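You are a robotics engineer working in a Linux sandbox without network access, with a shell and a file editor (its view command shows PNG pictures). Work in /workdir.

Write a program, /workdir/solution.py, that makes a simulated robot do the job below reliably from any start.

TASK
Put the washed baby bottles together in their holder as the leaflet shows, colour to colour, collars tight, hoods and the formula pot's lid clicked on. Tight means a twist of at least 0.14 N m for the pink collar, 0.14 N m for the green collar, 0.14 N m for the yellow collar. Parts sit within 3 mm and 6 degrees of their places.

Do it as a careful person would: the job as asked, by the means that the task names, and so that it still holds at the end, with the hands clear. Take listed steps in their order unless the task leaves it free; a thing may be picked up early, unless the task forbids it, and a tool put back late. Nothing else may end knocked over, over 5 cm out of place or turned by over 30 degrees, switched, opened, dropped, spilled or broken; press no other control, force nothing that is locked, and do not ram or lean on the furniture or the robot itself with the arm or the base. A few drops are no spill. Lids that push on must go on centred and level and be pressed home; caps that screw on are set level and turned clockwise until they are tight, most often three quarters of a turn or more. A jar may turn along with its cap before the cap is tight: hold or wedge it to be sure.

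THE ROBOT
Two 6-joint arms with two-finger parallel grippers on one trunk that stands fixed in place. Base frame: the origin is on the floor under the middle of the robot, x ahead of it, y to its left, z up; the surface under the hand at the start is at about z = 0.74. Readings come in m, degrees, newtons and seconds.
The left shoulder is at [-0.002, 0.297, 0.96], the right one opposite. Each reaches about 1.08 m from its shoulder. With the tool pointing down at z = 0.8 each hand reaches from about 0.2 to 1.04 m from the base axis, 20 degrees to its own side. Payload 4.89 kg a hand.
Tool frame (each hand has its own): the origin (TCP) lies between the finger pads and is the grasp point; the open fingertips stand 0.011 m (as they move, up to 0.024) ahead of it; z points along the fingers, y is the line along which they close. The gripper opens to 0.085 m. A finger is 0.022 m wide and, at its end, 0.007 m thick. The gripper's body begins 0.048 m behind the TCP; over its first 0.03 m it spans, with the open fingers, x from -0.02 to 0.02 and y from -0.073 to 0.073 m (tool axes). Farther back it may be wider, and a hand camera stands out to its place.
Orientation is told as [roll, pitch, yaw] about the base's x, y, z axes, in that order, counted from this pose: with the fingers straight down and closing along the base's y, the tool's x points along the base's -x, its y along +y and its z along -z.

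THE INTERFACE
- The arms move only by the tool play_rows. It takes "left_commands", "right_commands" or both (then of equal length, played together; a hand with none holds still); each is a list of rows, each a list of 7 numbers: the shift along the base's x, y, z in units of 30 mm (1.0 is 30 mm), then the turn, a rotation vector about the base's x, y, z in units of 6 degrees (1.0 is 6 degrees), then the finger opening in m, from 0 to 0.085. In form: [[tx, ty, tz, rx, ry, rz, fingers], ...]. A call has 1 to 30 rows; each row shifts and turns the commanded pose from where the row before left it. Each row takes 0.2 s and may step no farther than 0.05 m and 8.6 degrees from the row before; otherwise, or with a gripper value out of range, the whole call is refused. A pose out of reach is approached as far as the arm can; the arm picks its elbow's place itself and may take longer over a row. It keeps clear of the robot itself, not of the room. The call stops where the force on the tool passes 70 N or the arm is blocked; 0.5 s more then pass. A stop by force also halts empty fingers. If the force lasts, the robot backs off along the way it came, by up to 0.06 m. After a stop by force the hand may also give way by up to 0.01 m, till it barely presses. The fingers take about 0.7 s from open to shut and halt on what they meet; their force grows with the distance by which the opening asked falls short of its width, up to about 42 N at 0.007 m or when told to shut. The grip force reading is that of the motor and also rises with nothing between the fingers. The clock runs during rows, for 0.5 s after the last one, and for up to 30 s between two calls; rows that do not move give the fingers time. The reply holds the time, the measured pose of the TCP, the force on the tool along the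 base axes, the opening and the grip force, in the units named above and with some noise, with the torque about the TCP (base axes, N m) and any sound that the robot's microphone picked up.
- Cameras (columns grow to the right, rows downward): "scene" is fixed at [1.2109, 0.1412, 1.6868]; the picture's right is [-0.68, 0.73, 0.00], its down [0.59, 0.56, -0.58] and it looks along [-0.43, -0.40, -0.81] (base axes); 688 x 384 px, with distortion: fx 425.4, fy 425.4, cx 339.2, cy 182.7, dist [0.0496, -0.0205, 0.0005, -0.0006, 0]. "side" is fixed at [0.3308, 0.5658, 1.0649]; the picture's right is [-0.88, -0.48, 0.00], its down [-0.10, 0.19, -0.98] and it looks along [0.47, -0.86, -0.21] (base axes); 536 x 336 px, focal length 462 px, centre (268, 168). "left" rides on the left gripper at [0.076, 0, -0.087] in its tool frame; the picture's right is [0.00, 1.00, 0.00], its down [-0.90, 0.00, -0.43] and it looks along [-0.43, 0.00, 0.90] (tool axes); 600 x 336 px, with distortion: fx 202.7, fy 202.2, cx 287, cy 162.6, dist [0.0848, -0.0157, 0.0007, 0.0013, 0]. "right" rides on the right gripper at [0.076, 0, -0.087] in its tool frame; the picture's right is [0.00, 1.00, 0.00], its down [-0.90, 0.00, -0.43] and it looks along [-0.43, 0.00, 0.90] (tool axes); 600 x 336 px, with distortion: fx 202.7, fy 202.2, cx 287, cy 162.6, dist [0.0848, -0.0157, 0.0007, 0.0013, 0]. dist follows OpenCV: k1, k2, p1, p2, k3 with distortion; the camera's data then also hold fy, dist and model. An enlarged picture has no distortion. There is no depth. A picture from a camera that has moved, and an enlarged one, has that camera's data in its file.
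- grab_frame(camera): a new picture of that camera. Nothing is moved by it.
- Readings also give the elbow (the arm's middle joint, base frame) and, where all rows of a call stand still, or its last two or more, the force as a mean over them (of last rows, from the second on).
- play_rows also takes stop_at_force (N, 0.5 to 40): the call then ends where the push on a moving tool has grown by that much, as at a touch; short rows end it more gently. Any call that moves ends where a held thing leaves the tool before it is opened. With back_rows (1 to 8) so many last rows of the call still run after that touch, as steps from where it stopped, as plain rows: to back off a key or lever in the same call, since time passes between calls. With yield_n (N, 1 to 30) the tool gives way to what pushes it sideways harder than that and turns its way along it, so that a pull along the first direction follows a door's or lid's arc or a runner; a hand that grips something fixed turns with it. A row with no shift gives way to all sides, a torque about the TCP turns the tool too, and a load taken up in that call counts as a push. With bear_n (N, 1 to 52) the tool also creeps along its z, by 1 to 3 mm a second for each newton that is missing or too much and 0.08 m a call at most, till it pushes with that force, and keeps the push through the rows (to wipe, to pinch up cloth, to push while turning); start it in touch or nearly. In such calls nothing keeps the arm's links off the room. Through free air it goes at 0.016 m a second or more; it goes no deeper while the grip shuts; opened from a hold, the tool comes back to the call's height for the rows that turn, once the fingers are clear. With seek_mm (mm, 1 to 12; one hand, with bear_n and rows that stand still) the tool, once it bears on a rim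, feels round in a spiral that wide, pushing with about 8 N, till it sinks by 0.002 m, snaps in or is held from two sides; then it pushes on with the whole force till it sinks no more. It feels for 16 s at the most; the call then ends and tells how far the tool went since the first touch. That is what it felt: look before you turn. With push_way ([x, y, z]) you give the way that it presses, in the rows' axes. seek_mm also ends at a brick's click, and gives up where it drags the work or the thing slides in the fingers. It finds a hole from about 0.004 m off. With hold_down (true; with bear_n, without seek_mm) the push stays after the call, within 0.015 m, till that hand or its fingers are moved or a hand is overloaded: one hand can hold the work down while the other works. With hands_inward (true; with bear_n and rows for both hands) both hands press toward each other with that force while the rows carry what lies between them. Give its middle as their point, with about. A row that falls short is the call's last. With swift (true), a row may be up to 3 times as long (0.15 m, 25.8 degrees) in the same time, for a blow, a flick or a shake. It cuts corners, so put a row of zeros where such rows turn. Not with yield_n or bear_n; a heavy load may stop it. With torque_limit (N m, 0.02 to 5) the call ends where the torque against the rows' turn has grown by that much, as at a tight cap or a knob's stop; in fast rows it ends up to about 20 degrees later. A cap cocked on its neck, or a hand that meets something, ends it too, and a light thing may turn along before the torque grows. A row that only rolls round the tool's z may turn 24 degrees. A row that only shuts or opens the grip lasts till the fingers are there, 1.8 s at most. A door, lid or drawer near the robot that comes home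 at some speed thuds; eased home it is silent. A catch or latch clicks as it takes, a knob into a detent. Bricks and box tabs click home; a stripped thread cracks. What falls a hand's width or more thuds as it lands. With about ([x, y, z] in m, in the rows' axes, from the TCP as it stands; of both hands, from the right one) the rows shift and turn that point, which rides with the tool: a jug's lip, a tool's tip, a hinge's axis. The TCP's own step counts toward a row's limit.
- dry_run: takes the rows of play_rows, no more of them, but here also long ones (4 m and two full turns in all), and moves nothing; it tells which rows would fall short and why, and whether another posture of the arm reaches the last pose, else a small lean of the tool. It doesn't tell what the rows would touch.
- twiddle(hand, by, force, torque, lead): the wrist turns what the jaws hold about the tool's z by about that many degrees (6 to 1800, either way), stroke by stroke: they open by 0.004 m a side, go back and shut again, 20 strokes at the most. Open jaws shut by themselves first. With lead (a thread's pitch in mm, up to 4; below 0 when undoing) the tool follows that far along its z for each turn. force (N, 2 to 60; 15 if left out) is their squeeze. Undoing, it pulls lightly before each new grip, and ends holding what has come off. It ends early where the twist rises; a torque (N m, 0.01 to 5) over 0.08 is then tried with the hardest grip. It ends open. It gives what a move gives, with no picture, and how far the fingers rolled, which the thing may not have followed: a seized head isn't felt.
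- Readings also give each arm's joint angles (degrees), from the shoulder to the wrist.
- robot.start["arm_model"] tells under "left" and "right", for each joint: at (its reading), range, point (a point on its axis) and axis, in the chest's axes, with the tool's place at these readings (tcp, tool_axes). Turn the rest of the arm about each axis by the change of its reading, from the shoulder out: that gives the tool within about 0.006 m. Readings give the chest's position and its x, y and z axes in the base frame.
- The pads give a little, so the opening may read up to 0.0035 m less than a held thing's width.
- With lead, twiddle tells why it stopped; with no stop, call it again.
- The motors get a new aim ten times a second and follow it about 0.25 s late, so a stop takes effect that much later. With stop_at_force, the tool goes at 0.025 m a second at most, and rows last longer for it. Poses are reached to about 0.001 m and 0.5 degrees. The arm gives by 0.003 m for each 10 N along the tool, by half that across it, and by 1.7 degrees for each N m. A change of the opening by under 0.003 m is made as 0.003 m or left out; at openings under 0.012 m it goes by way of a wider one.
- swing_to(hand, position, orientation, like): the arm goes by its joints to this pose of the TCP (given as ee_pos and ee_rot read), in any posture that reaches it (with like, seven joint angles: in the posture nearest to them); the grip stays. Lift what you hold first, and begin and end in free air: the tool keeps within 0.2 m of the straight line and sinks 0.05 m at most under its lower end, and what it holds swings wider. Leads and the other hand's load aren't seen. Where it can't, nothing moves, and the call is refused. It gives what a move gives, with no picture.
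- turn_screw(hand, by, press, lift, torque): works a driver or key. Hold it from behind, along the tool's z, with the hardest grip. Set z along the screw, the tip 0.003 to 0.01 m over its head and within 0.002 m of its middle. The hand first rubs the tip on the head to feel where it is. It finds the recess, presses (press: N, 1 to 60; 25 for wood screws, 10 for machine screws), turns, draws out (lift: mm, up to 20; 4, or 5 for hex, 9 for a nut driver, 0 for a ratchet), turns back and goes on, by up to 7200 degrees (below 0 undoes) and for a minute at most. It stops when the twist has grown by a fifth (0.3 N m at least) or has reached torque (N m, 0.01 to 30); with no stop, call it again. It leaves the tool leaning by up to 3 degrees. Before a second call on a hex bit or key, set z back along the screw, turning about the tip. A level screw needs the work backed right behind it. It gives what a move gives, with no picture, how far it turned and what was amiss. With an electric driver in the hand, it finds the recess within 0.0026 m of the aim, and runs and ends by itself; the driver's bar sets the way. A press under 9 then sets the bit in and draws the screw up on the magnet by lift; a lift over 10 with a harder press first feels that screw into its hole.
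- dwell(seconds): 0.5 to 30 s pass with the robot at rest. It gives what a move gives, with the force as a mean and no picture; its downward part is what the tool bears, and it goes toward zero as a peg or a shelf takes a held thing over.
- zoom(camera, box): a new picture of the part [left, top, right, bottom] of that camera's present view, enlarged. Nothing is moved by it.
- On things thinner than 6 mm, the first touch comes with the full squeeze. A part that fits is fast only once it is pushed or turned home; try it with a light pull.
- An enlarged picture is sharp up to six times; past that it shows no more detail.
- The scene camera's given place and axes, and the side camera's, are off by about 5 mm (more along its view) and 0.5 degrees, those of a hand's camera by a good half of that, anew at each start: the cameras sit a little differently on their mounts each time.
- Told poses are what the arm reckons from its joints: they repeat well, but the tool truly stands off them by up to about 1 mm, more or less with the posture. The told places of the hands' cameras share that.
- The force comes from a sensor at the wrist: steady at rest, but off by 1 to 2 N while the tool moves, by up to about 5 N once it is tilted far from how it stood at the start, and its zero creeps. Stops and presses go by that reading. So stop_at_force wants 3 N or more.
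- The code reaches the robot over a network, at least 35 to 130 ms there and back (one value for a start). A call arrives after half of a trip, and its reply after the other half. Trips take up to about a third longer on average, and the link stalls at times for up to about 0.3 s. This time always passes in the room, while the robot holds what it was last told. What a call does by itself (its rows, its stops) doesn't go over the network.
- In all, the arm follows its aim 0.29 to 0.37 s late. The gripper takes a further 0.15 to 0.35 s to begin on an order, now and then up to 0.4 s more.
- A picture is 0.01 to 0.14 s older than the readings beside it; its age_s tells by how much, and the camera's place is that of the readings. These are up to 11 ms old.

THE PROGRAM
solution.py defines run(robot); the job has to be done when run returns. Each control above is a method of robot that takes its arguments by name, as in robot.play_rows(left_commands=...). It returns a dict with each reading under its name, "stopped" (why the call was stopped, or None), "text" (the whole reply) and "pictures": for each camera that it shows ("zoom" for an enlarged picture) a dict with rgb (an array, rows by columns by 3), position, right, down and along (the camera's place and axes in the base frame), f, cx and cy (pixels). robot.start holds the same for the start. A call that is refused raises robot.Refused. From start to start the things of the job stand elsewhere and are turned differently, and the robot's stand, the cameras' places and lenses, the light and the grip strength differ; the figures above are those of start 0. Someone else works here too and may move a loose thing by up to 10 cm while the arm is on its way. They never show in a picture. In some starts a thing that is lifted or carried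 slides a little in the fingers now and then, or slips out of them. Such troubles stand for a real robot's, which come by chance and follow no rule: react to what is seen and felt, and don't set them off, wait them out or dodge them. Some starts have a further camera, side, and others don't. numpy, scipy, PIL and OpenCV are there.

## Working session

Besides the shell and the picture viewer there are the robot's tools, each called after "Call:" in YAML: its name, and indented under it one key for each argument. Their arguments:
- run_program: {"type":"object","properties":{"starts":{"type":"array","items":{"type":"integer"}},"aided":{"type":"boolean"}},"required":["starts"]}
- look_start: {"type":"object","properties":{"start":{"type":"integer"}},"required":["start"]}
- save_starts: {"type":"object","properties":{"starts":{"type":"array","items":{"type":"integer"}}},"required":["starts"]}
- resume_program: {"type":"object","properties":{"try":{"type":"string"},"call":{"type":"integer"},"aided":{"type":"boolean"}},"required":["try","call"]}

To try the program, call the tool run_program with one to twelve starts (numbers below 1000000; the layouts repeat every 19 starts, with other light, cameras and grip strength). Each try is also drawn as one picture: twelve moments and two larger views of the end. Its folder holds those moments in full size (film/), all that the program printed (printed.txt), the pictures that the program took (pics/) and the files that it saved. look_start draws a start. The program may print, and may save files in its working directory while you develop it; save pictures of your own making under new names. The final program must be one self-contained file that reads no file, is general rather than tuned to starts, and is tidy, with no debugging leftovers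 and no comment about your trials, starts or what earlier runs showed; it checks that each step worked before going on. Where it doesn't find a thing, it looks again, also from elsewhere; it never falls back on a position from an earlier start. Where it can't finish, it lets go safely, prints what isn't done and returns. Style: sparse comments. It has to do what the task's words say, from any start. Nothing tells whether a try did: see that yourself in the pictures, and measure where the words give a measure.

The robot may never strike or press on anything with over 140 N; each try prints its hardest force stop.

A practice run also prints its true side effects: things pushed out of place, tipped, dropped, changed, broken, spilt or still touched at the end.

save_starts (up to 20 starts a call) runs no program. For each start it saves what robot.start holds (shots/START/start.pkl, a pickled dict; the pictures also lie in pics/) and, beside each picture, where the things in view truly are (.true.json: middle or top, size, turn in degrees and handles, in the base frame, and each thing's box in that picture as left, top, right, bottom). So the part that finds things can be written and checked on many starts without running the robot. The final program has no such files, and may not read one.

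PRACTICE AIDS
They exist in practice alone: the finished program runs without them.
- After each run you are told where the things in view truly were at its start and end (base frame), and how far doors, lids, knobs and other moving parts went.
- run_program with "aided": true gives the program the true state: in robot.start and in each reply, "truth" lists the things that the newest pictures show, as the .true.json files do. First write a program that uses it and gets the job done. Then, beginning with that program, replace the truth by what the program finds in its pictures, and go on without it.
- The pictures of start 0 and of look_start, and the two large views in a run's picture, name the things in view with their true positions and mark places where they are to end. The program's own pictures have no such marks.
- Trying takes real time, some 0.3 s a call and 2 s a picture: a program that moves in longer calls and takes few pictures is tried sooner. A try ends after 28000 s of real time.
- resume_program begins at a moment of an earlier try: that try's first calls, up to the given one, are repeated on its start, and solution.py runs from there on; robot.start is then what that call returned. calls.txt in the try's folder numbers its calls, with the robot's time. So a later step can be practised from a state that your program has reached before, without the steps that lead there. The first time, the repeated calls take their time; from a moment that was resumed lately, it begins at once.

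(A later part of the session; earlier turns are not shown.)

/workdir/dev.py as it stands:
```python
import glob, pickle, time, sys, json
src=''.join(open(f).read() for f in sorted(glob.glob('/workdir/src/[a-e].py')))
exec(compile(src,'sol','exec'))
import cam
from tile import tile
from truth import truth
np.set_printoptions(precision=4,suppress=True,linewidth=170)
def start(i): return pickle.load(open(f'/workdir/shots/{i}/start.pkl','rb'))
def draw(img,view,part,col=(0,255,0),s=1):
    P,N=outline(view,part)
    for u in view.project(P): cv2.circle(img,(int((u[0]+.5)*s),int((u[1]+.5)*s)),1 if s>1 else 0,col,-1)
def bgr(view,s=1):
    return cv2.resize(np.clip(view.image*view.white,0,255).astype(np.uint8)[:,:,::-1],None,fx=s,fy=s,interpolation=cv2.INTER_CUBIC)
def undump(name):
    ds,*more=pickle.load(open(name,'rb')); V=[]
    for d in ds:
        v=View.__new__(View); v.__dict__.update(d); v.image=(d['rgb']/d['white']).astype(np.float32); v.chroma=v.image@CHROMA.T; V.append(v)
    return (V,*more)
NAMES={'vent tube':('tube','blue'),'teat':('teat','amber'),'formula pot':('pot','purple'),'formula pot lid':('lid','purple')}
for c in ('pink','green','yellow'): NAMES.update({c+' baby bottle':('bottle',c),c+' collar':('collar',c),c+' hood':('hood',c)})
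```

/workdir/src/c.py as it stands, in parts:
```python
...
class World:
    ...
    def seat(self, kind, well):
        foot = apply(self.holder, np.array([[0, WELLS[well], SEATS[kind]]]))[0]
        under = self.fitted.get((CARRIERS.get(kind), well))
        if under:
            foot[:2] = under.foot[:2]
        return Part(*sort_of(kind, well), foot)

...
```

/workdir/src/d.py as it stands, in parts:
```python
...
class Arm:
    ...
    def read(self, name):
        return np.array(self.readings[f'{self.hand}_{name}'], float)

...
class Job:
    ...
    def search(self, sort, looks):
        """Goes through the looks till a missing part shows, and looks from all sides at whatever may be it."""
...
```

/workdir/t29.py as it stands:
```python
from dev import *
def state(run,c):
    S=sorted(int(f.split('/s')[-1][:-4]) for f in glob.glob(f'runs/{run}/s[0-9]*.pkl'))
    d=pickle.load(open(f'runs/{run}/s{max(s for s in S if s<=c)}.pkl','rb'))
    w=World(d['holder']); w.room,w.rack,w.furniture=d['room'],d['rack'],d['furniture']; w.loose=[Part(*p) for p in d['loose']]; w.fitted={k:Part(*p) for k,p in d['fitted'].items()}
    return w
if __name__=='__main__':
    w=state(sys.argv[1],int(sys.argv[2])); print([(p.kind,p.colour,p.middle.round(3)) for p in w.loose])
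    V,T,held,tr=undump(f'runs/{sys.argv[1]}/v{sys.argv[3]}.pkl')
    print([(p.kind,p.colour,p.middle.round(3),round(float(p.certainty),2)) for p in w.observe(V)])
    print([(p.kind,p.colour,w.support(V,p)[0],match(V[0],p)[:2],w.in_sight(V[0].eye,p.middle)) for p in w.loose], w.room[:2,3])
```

```bash
cd /workdir; cat > t81.py <<'EOF'
from t29 import *
for c in (384,446,470):
    w=state('064_start26',c); print(c,w.seat('bottle','pink').foot,{k[0]:p.foot for k,p in w.fitted.items() if k[1]=='pink'})
for k in (60,61,62):
    V,T,held,tr=undump(f'runs/064_start26/v{k}.pkl'); tr=tr['things'] if isinstance(tr,dict) else tr
    print([(t['name'],t['centre'],t.get('tilt')) for t in tr if 'pink' in t['name']])
    if k==60: cv2.imwrite('/tmp/a.png',bgr(V[0],2))
EOF
python t81.py; sed -n '/take right collar pink/,/take right collar green/p' runs/064_start{7,45,83}/log.txt | cut -c1-150 | grep -v "stroke\|track"
```

```text
384 [ 0.9059 -0.0354  0.746 ] {'bottle': array([ 0.9061, -0.035 ,  0.746 ]), 'tube': array([ 0.9053, -0.0352,  0.776 ]), 'teat': array([ 0.9056, -0.0341,  0.859 ])}
446 [ 0.9037 -0.0349  0.746 ] {'bottle': array([ 0.9039, -0.0346,  0.746 ]), 'tube': array([ 0.9031, -0.0347,  0.776 ]), 'teat': array([ 0.9034, -0.0336,  0.859 ]), 'collar': array([ 0.8951, -0.0308,  0.845 ])}
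470 [ 0.9037 -0.0347  0.746 ] {'bottle': array([ 0.9038, -0.0343,  0.746 ]), 'tube': array([ 0.903 , -0.0345,  0.776 ]), 'teat': array([ 0.9033, -0.0334,  0.859 ]), 'collar': array([ 0.895 , -0.0306,  0.845 ])}
[('pink baby bottle', [0.907, -0.035, 0.801], 0), ('pink collar', [0.904, -0.034, 0.937], 0), ('pink hood', [1.008, -0.209, 0.763], 0)]
[('pink baby bottle', [0.906, -0.035, 0.801], 0), ('pink collar', [0.906, -0.035, 0.859], 0), ('pink hood', [1.008, -0.209, 0.763], 0)]
[('pink baby bottle', [0.906, -0.035, 0.801], 0), ('pink collar', [0.906, -0.035, 0.859], 0), ('pink hood', [1.008, -0.209, 0.763], 0)]
385/v65 take right collar pink [0.632 0.123 0.750] 0.8373 err [0.6, 1.0, -0.0] tilt 0/0 open 0.068 slant 15 True 
390/v65   width 0.0475 25.8
393/v66   in hand 0.9 0.0475 25.6 0.9241 [-0.503 -0.982 -0.720] prior err [0.6, 0.3, 1.0] tilt 0/0 fit err [0.1, -0.7, 0.3] tilt 0/0
396/v66   lowered 0.01022 [-0.100 0.200 -0.100]
522/v66   twists [0.110 0.060 0.030 0.100 0.090 0.130 0.110 0.090]
539/v66   twists [0.150 0.100 0.010 0.090 0.140 0.110 0.090 0.140]
554/v66   twists [0.120 0.090 0.180 0.270 0.270 0.280]
564/v66   tap -0.0008129 collar
566/v67   confirm collar 0.5303 [0.808 0.730] err [1.1, 1.3, 0.0] tilt 0/0
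571/v69 take right collar green [0.854 -0.388 0.750] 0.9017 err [0.9, 0.5, 0.0] tilt 0/0 open 0.068 slant 7.5 True 
389/v68 take right collar pink [0.631 0.123 0.750] 0.8828 err [0.1, 1.3, 0.0] tilt 0/0 open 0.068 slant -15 True 
394/v68   width 0.0481 38.9
398/v69   in hand 0.3977 0.0481 38.7 0.69 [-0.238 0.118 0.981] prior err [-0.0, -0.0, -0.4] tilt 0/0 fit err [-0.3, 0.1, 0.6] tilt 0/0
401/v69   lowered 0.01612 [0.500 0.300 -0.200]
482/v69   twists [-0.000 0.010 0.080 0.100 0.170 0.150 0.100 0.020 0.150 0.150 0.060 0.030 0.200 0.220 0.090 0.090]
504/v69   twists [0.130 0.180 0.110 0.060 0.110 0.180 0.090 0.040 0.160 0.180 0.100 -0.010 0.210 0.260]
514/v69   tap -0.0008129 collar
516/v70   confirm collar 0.416 [-0.434 1.15] err [-0.2, 1.8, 0.0] tilt 0/0
519/v71 take right collar green [0.852 -0.387 0.750] 0.8172 err [-0.2, 1.9, -0.0] tilt 0/0 open 0.068 slant 5 True 
342/v52 take right collar pink [0.629 0.123 0.750] 0.8364 err [-1.7, 1.2, -0.0] tilt 0/0 open 0.068 slant -15 True 
347/v52   width 0.0476 40.7
351/v53   in hand 0.2967 0.0476 40.9 0.6761 [-1.17 0.298 -0.617] prior err [0.5, -0.9, 0.5] tilt 0/0 fit err [-0.7, -0.6, -0.1] tilt 0/0
357/v53   lowered 0.01053 [-0.300 -0.400 1.7]
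359/v53   hop 0.01023 [-0.185 -7.25] [-0.300 -0.800 7.9]
363/v53   hop 0.01043 [-2.93 -15.5] [0.200 0.000 8.3]
491/v53   twists [0.040 0.060 0.030 0.020 0.220 0.210 0.110 0.080]
508/v53   twists [0.140 0.140 0.100 0.060 0.100 0.100 0.130 0.090]
519/v53   twists [0.120 0.260]
529/v53   tap -0.001713 collar
531/v54   confirm collar 0.4328 [1.34 2.58] err [-1.0, 1.1, 0.0] tilt 0/0
534/v55 take right collar green [0.851 -0.388 0.750] 0.8255 err [-1.1, 1.2, 0.0] tilt 0/0 open 0.068 slant 5 True 
```

View /tmp/a.png

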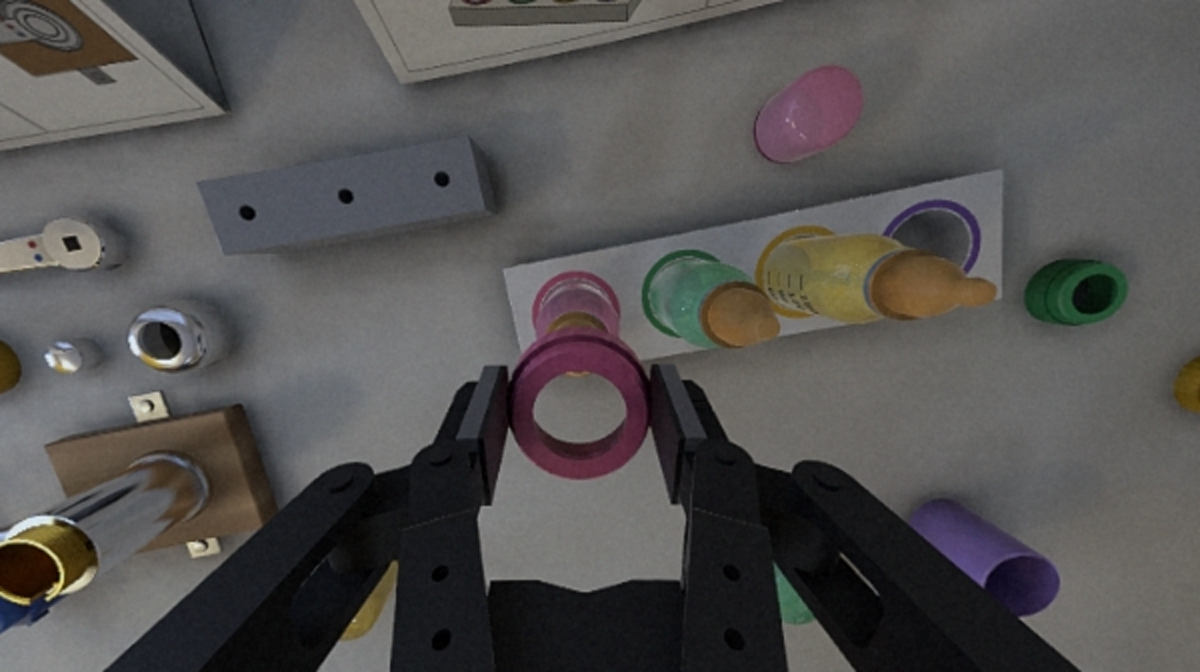

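```bash
cd /workdir; cat > t82.py <<'EOF'
import glob,re,collections,numpy as np
D=collections.defaultdict(list)
for f in sorted(glob.glob('runs/0[3-6]*/log.txt')):
    L=open(f).read().splitlines(); kind=None
    for i,l in enumerate(L):
        if ' take ' in l: kind=l.split()[3]; tk=l
        m=re.search(r'in hand (\S+) .*prior err \[(.*?)\].* fit err \[(.*?)\]',l)
        if m and 'True' in tk:
            p,q=(np.array(eval(m[k])) for k in (2,3)); sl=float(tk.split('slant')[1].split()[0])
            if np.abs(p).max()>30: continue
            D[kind].append((sl,*p,*q))
            if kind!='tube' and (abs(q[2])>2 or abs(p[2])>2.5): print(f[5:-8],l.split()[0],kind,tk.split()[4],sl,m[1],p,q)
for k,v in D.items():
    v=np.array(v); print(k,len(v),'prior',v[:,1:4].std(0).round(2),'fit',v[:,4:].std(0).round(2), v[:,4:].mean(0).round(2))
EOF
python t82.py
```

```text
030_start0 272/v43 teat amber 0.0 0.5094 [ 2.  -1.4  9.7] [ 2.2 -1.8  4.4]
030_start0 337/v53 teat amber 0.0 0.4576 [ 4.4 -0.2  7.2] [4.3 0.  2.4]
030_start0 398/v63 teat amber 0.0 0.2857 [-8.7  7.5  1.2] [-8.7  7.6 -5.4]
030_start10 48/v13 bottle green 0.0 0.3195 [-0.5  1.1 -0.7] [ 0.1  0.5 -2.7]
030_start10 378/v92 teat amber 0.0 0.7193 [0.3 0.5 7.7] [-0.2  0.2  1.7]
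030_start11 320/v73 teat amber 0.0 0.4889 [-0.1  0.1 -0.4] [ 0.1  0.2 -2.2]
030_start11 447/v82 collar green -15.0 0.6024 [-1.4  1.6 -0.5] [-0.4  0.2  2.5]
030_start12 213/v33 teat amber 0.0 0.5536 [ 1.4 -0.6  8.6] [ 1.6 -0.5  4.3]
030_start12 267/v41 teat amber 0.0 0.6721 [6.7 1.1 3.1] [ 6.9  1.3 -2.5]
030_start12 286/v45 teat amber 0.0 0.3958 [ 1.  -0.2 -0.5] [ 1.4  0.  -2.1]
030_start12 421/v54 collar green 0.0 0.9403 [ 1.1 -1.5 -7.1] [ 0.6 -1.   0.6]
030_start12 510/v57 collar yellow 0.0 0.803 [ 0.8 -1.5 -6.1] [ 0.8 -1.3  1.9]
030_start12 583/v60 hood pink -10.0 0.7386 [-0.4  0.6 -0.5] [ 0.5 -0.8  2.1]
030_start12 625/v64 hood yellow 0.0 0.7473 [ 0.  -0.2  0.1] [ 0.4 -1.1  2.2]
030_start15 261/v24 teat amber 0.0 0.4098 [0.8 0.4 8.7] [ 1.   0.4 -0.5]
030_start15 290/v32 teat amber 0.0 0.4419 [ 1.5  0.5 -1.3] [ 2.   0.8 -2.1]
030_start15 303/v33 teat amber 0.0 0 [ 0.4 -1.7 -3.7] [ 0.4 -1.7 -3.7]
030_start16 260/v41 teat amber 0.0 0.3725 [-0.6  0.3 -1.7] [-0.1  0.5 -3.2]
030_start16 278/v44 collar pink 0.0 0.8873 [ 1.7 -0.8 -0.2] [ 1.3 -0.6  2.2]
030_start16 549/v61 hood yellow 5.0 0.314 [ 2.2  1.8 -8.7] [ 2.2  1.8 -2.5]
030_start16 555/v62 hood yellow 5.0 0.3023 [ 1.4  2.7 -3.1] [ 1.4  2.8 -0.7]
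030_start18 202/v34 teat amber 0.0 0.3182 [ 0.8 -0.2 -0.8] [ 0.8  0.2 -2.5]
030_start2 215/v40 teat amber 0.0 0.5 [ 0.6 -1.2 -1.2] [ 0.4 -0.7 -2.1]
030_start2 275/v51 teat amber 10.0 0.1875 [-16.2   0.2   8.1] [-16.3   0.2   8.4]
030_start8 504/v54 hood pink -10.0 0.6932 [-0.5 -0.2 -0.5] [ 0.5 -1.6  2.4]
031_start0 257/v39 teat amber 0.0 0.4186 [ 2.3  0.2 -1. ] [ 2.6  0.3 -3. ]
031_start10 321/v73 teat amber 0.0 0.4468 [ 0.7 -0.3 -0.8] [ 0.6 -0.3  2.8]
031_start10 445/v92 collar pink 0.0 0.4348 [-0.4  0.8 -4.8] [-0.5  0.9 -2. ]
031_start12 47/v13 bottle pink 0.0 0.6564 [-0.3 -0.1  2.6] [-0.3  0.3  0.6]
031_start12 241/v41 teat amber 0.0 0.4792 [-0.1 -0.6 -1.2] [-0.2 -0.5  2.2]
031_start15 316/v52 collar pink 0.0 0.359 [-1.4  1.1  0.1] [-1.   0.8 -2.1]
032_start10 645/v14 hood green 0.0 0.7439 [ 0.4  1.3 -6.3] [0.2 1.1 0.7]
033_start10 32/v11 bottle pink 0.0 0.512 [1.8 0.8 4.7] [ 1.4  1.1 -0. ]
033_start10 410/v49 collar yellow -10.0 0.3412 [-2.1  2.2 -0.8] [-1.6  1.7 -2.1]
033_start20 214/v32 teat amber 0.0 0.6522 [-1.2  0.2 -1. ] [-1.   1.9 -3.2]
033_start20 362/v44 collar green -5.0 0.8889 [-1.3  0.5  1. ] [ 0.  -0.5  2.5]
033_start23 191/v29 teat amber 0.0 0.2955 [ 0.2  0.5 -0.9] [ 0.2  0.6 -2.9]
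033_start23 354/v40 collar green -15.0 0.4944 [ 0.1 -0.3 -0.1] [ 0.6 -1.   2.2]
033_start23 511/v46 hood pink -10.0 0.4444 [ 2.2 -1.1 -2.1] [ 2.6 -1.6  4. ]
033_start23 555/v47 hood pink -10.0 0.9157 [ 1.7 -1.5  4.3] [ 0.6 -0.8  2.3]
033_start25 518/v50 hood green 0.0 0.7674 [-0.9 -0.3 -3.5] [-1.4 -0.9  1.2]
033_start3 262/v45 teat amber -10.0 0.7027 [-1.3  1.7 -0.9] [ 0.1  2.9 -3.2]
033_start32 617/v73 hood yellow 0.0 0.6897 [ 0.  -1.6 -0.6] [-0.5 -2.4  2.2]
038_start104 201/v30 teat amber 0.0 0.5745 [-1.   1.1 -1.8] [-0.9  1.8 -2.4]
038_start111 247/v42 teat amber 0.0 0.6 [-0.9 -0.3 -0.3] [-0.7  1.4 -2.2]
051_start127 200/v31 teat amber -7.5 0.6579 [-1.1  1.  -1.5] [ 0.5  2.2 -2.2]
051_start127 564/v63 hood pink 0.0 0.5287 [ 0.1  0.3 -3.3] [0.8 0.3 1.1]
051_start127 610/v67 hood yellow 0.0 0.6304 [0.2 0.5 1.5] [0.1 0.5 2.4]
051_start135 32/v11 bottle pink 15.0 0.8 [ 1.4 -1.7  3. ] [ 1.7 -1.8 -0.3]
051_start135 219/v34 teat amber -2.5 0.4318 [-0.5  0.7 -0.9] [ 1.7  0.7 -2.6]
055_start10 533/v98 teat amber 0.0 0.5682 [ 1.8  0.9 -0.9] [ 1.6  2.3 -2.6]
055_start10 989/v259 collar green 0.0 0.6479 [ 1.7 -1.1 -0.5] [ 1.6 -0.9  2.5]
055_start10 1060/v262 hood pink -15.0 0.4043 [-1.9  1.2  0. ] [-2.   1.3 -2.4]
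055_start11 585/v126 collar green 0.0 0.5143 [-5.   3.   0.4] [-3.9  2.4  2.7]
055_start11 610/v132 collar green 0.0 0.3699 [-3.7 -6.5 -0.3] [-3.4 -6.1 -2.8]
055_start11 619/v133 collar green 0.0 0.3188 [-2.7 -7.1 -3.4] [-2.7 -7.  -2.2]
055_start11 653/v140 collar green 0.0 0.7647 [-2.8 -1.7  2.7] [-2.4 -1.3  3.4]
055_start11 707/v150 collar green 5.0 0.7714 [ 0.9 -0.5  0.1] [ 0.7 -0.4  2.7]
055_start11 791/v153 hood green 5.0 0.5111 [ 1.  -0.3 -0.7] [ 0.8 -0.2  2.3]
055_start12 125/v29 bottle green 0.0 0.6319 [ 0.5 -0.1 -0.3] [ 0.7  0.5 -2.1]
055_start12 764/v99 hood green 0.0 0.6047 [-0.2  0.5 -3.4] [-0.2  0.1  1.3]
055_start12 834/v109 hood yellow 0.0 0.4659 [ 0.4  0.2 -0.1] [-0.1 -0.5  2.3]
055_start2 421/v82 teat amber 0.0 0.5417 [ 0.7  0.7 -0.7] [ 1.4  0.6 -2.5]
055_start3 419/v94 teat amber 0.0 0.5556 [-0.9  0.5 -1.3] [-0.2  2.3 -2.1]
055_start4 270/v48 teat amber 0.0 0.6364 [ 1.4  1.1 -0.5] [ 0.4  2.1 -2.2]
055_start5 200/v35 teat amber 0.0 0.6596 [-0.3 -0.5 -0.2] [ 0.5 -2.2 -2.6]
055_start5 221/v38 teat amber 0.0 0.5455 [-0.5 -0.1 -2.3] [ 0.5 -1.6 -2.1]
055_start8 381/v67 teat amber 0.0 0.7778 [ 2.   0.4 -0.5] [ 2.  -0.4 -2.9]
055_start9 475/v142 teat amber 0.0 0.5957 [ 0.5  0.2 -1.1] [ 0.7  1.  -2.7]
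055_start9 498/v145 teat amber 2.5 0.5417 [-0.5 -0.5 -0.6] [ 0.8  2.2 -2.1]
056_start10 52/v13 bottle green 0.0 0.432 [ 0.2  0.1 -0.8] [ 0.6 -0.3 -2.2]
056_start10 72/v15 bottle yellow 0.0 0.3647 [-0.1  0.1 -0.5] [ 0.1  0.2 -2.3]
056_start10 632/v87 hood pink -15.0 0.375 [-2.3  1.2 -0.4] [-1.5  1.  -2.2]
056_start4 630/v147 collar green 0.0 0.8028 [-1.2  2.8  0.3] [-1.   2.3  2.4]
056_start6 832/v154 collar yellow 0.0 0.4444 [ 2.9  3.5 -0.7] [ 2.8  3.3 -6. ]
056_start9 217/v54 bottle yellow 0.0 1 [-0.   0.4 12.1] [0.3 0.7 0.3]
056_start9 714/v174 collar pink 0.0 0.831 [ 1.3 -0.2  0.1] [1.2 0.1 2.1]
056_start9 889/v180 hood pink -15.0 0.5521 [-2.1  0.4  0.1] [-0.2 -0.2  2.9]
056_start9 964/v195 pot purple 0.0 0.4957 [-0.6  1.  -0.5] [-0.   0.7  3.4]
056_start9 1029/v208 pot purple 0.0 0.9652 [-0.5  1.7 -3.2] [-0.5  1.7 -0.3]
056_start9 1161/v233 pot purple -10.0 0.6667 [-0.1  0.1 -1.4] [ 1.  -0.3 -2.7]
057_start11 742/v188 teat amber 0.0 0.381 [ 0.2  3.7 -3.2] [ 1.3  1.7 -1.5]
057_start11 949/v250 collar pink 0.0 0.8286 [ 1.1 -1.4  1. ] [ 0.4 -1.   2.6]
057_start11 1295/v273 hood green 0.0 0.2588 [-0.7 -1.9 -0.7] [-0.8 -1.9  2.4]
057_start13 596/v138 collar pink 0.0 0.6338 [ 1.6 -1.7  0.1] [ 1.5 -1.8  2.1]
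057_start3 811/v174 collar green 0.0 0.9855 [ 0.5 -0.7 -0.5] [ 0.6 -1.2  2.5]
057_start7 593/v141 teat amber -5.0 0.7209 [-1.8  0.9 -0.9] [-1.5  1.4 -3.9]
060_start1 836/v143 hood yellow 0.0 0.7614 [ 1.4 -1.9  0.8] [ 1.6 -2.3  2.1]
060_start16 610/v106 collar green 0.0 0.9571 [-0.3  0.3  1.3] [ 0.4 -0.2  2.2]
060_start17 308/v58 teat amber 0.0 0.3043 [-0.9 -0.2 -1.6] [-0.5 -0.6 -2.6]
060_start25 703/v109 hood pink 0.0 0.8125 [ 0.5  0.4 -6.5] [-0.1  0.3  1.4]
064_start26 396/v60 collar pink -15.0 0.7356 [ 1.4 -0.1 -0.6] [ 1.2 -0.2  3.8]
064_start26 577/v94 collar green 5.0 0.5143 [ 0.8  0.5 -4.9] [ 0.1  0.1 -1.1]
064_start7 579/v70 collar green 7.5 0.8143 [ 0.3  0.9 -3.1] [ 0.1  0.7 -0.3]
064_start83 746/v67 hood green 7.5 0.6322 [-0.9 -0.6 -4.8] [-1.  -0.6 -0. ]
bottle 231 prior [0.69 0.93 1.02] fit [0.7  0.9  0.68] [ 0.43  0.08 -0.29]
tube 218 prior [0.67 1.01 1.46] fit [0.98 1.49 1.35] [ 0.18  0.12 -0.82]
teat 225 prior [1.65 0.96 1.66] fit [1.77 1.4  1.36] [ 0.24  0.2  -0.75]
collar 222 prior [1.14 1.09 1.03] fit [1.02 0.97 1.15] [ 0.26 -0.34  0.49]
hood 207 prior [0.86 0.9  1.21] fit [0.87 0.93 0.88] [ 0.17 -0.15  0.79]
pot 100 prior [0.84 0.94 0.6 ] fit [0.75 0.91 0.86] [ 0.17  0.25 -0.66]
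```

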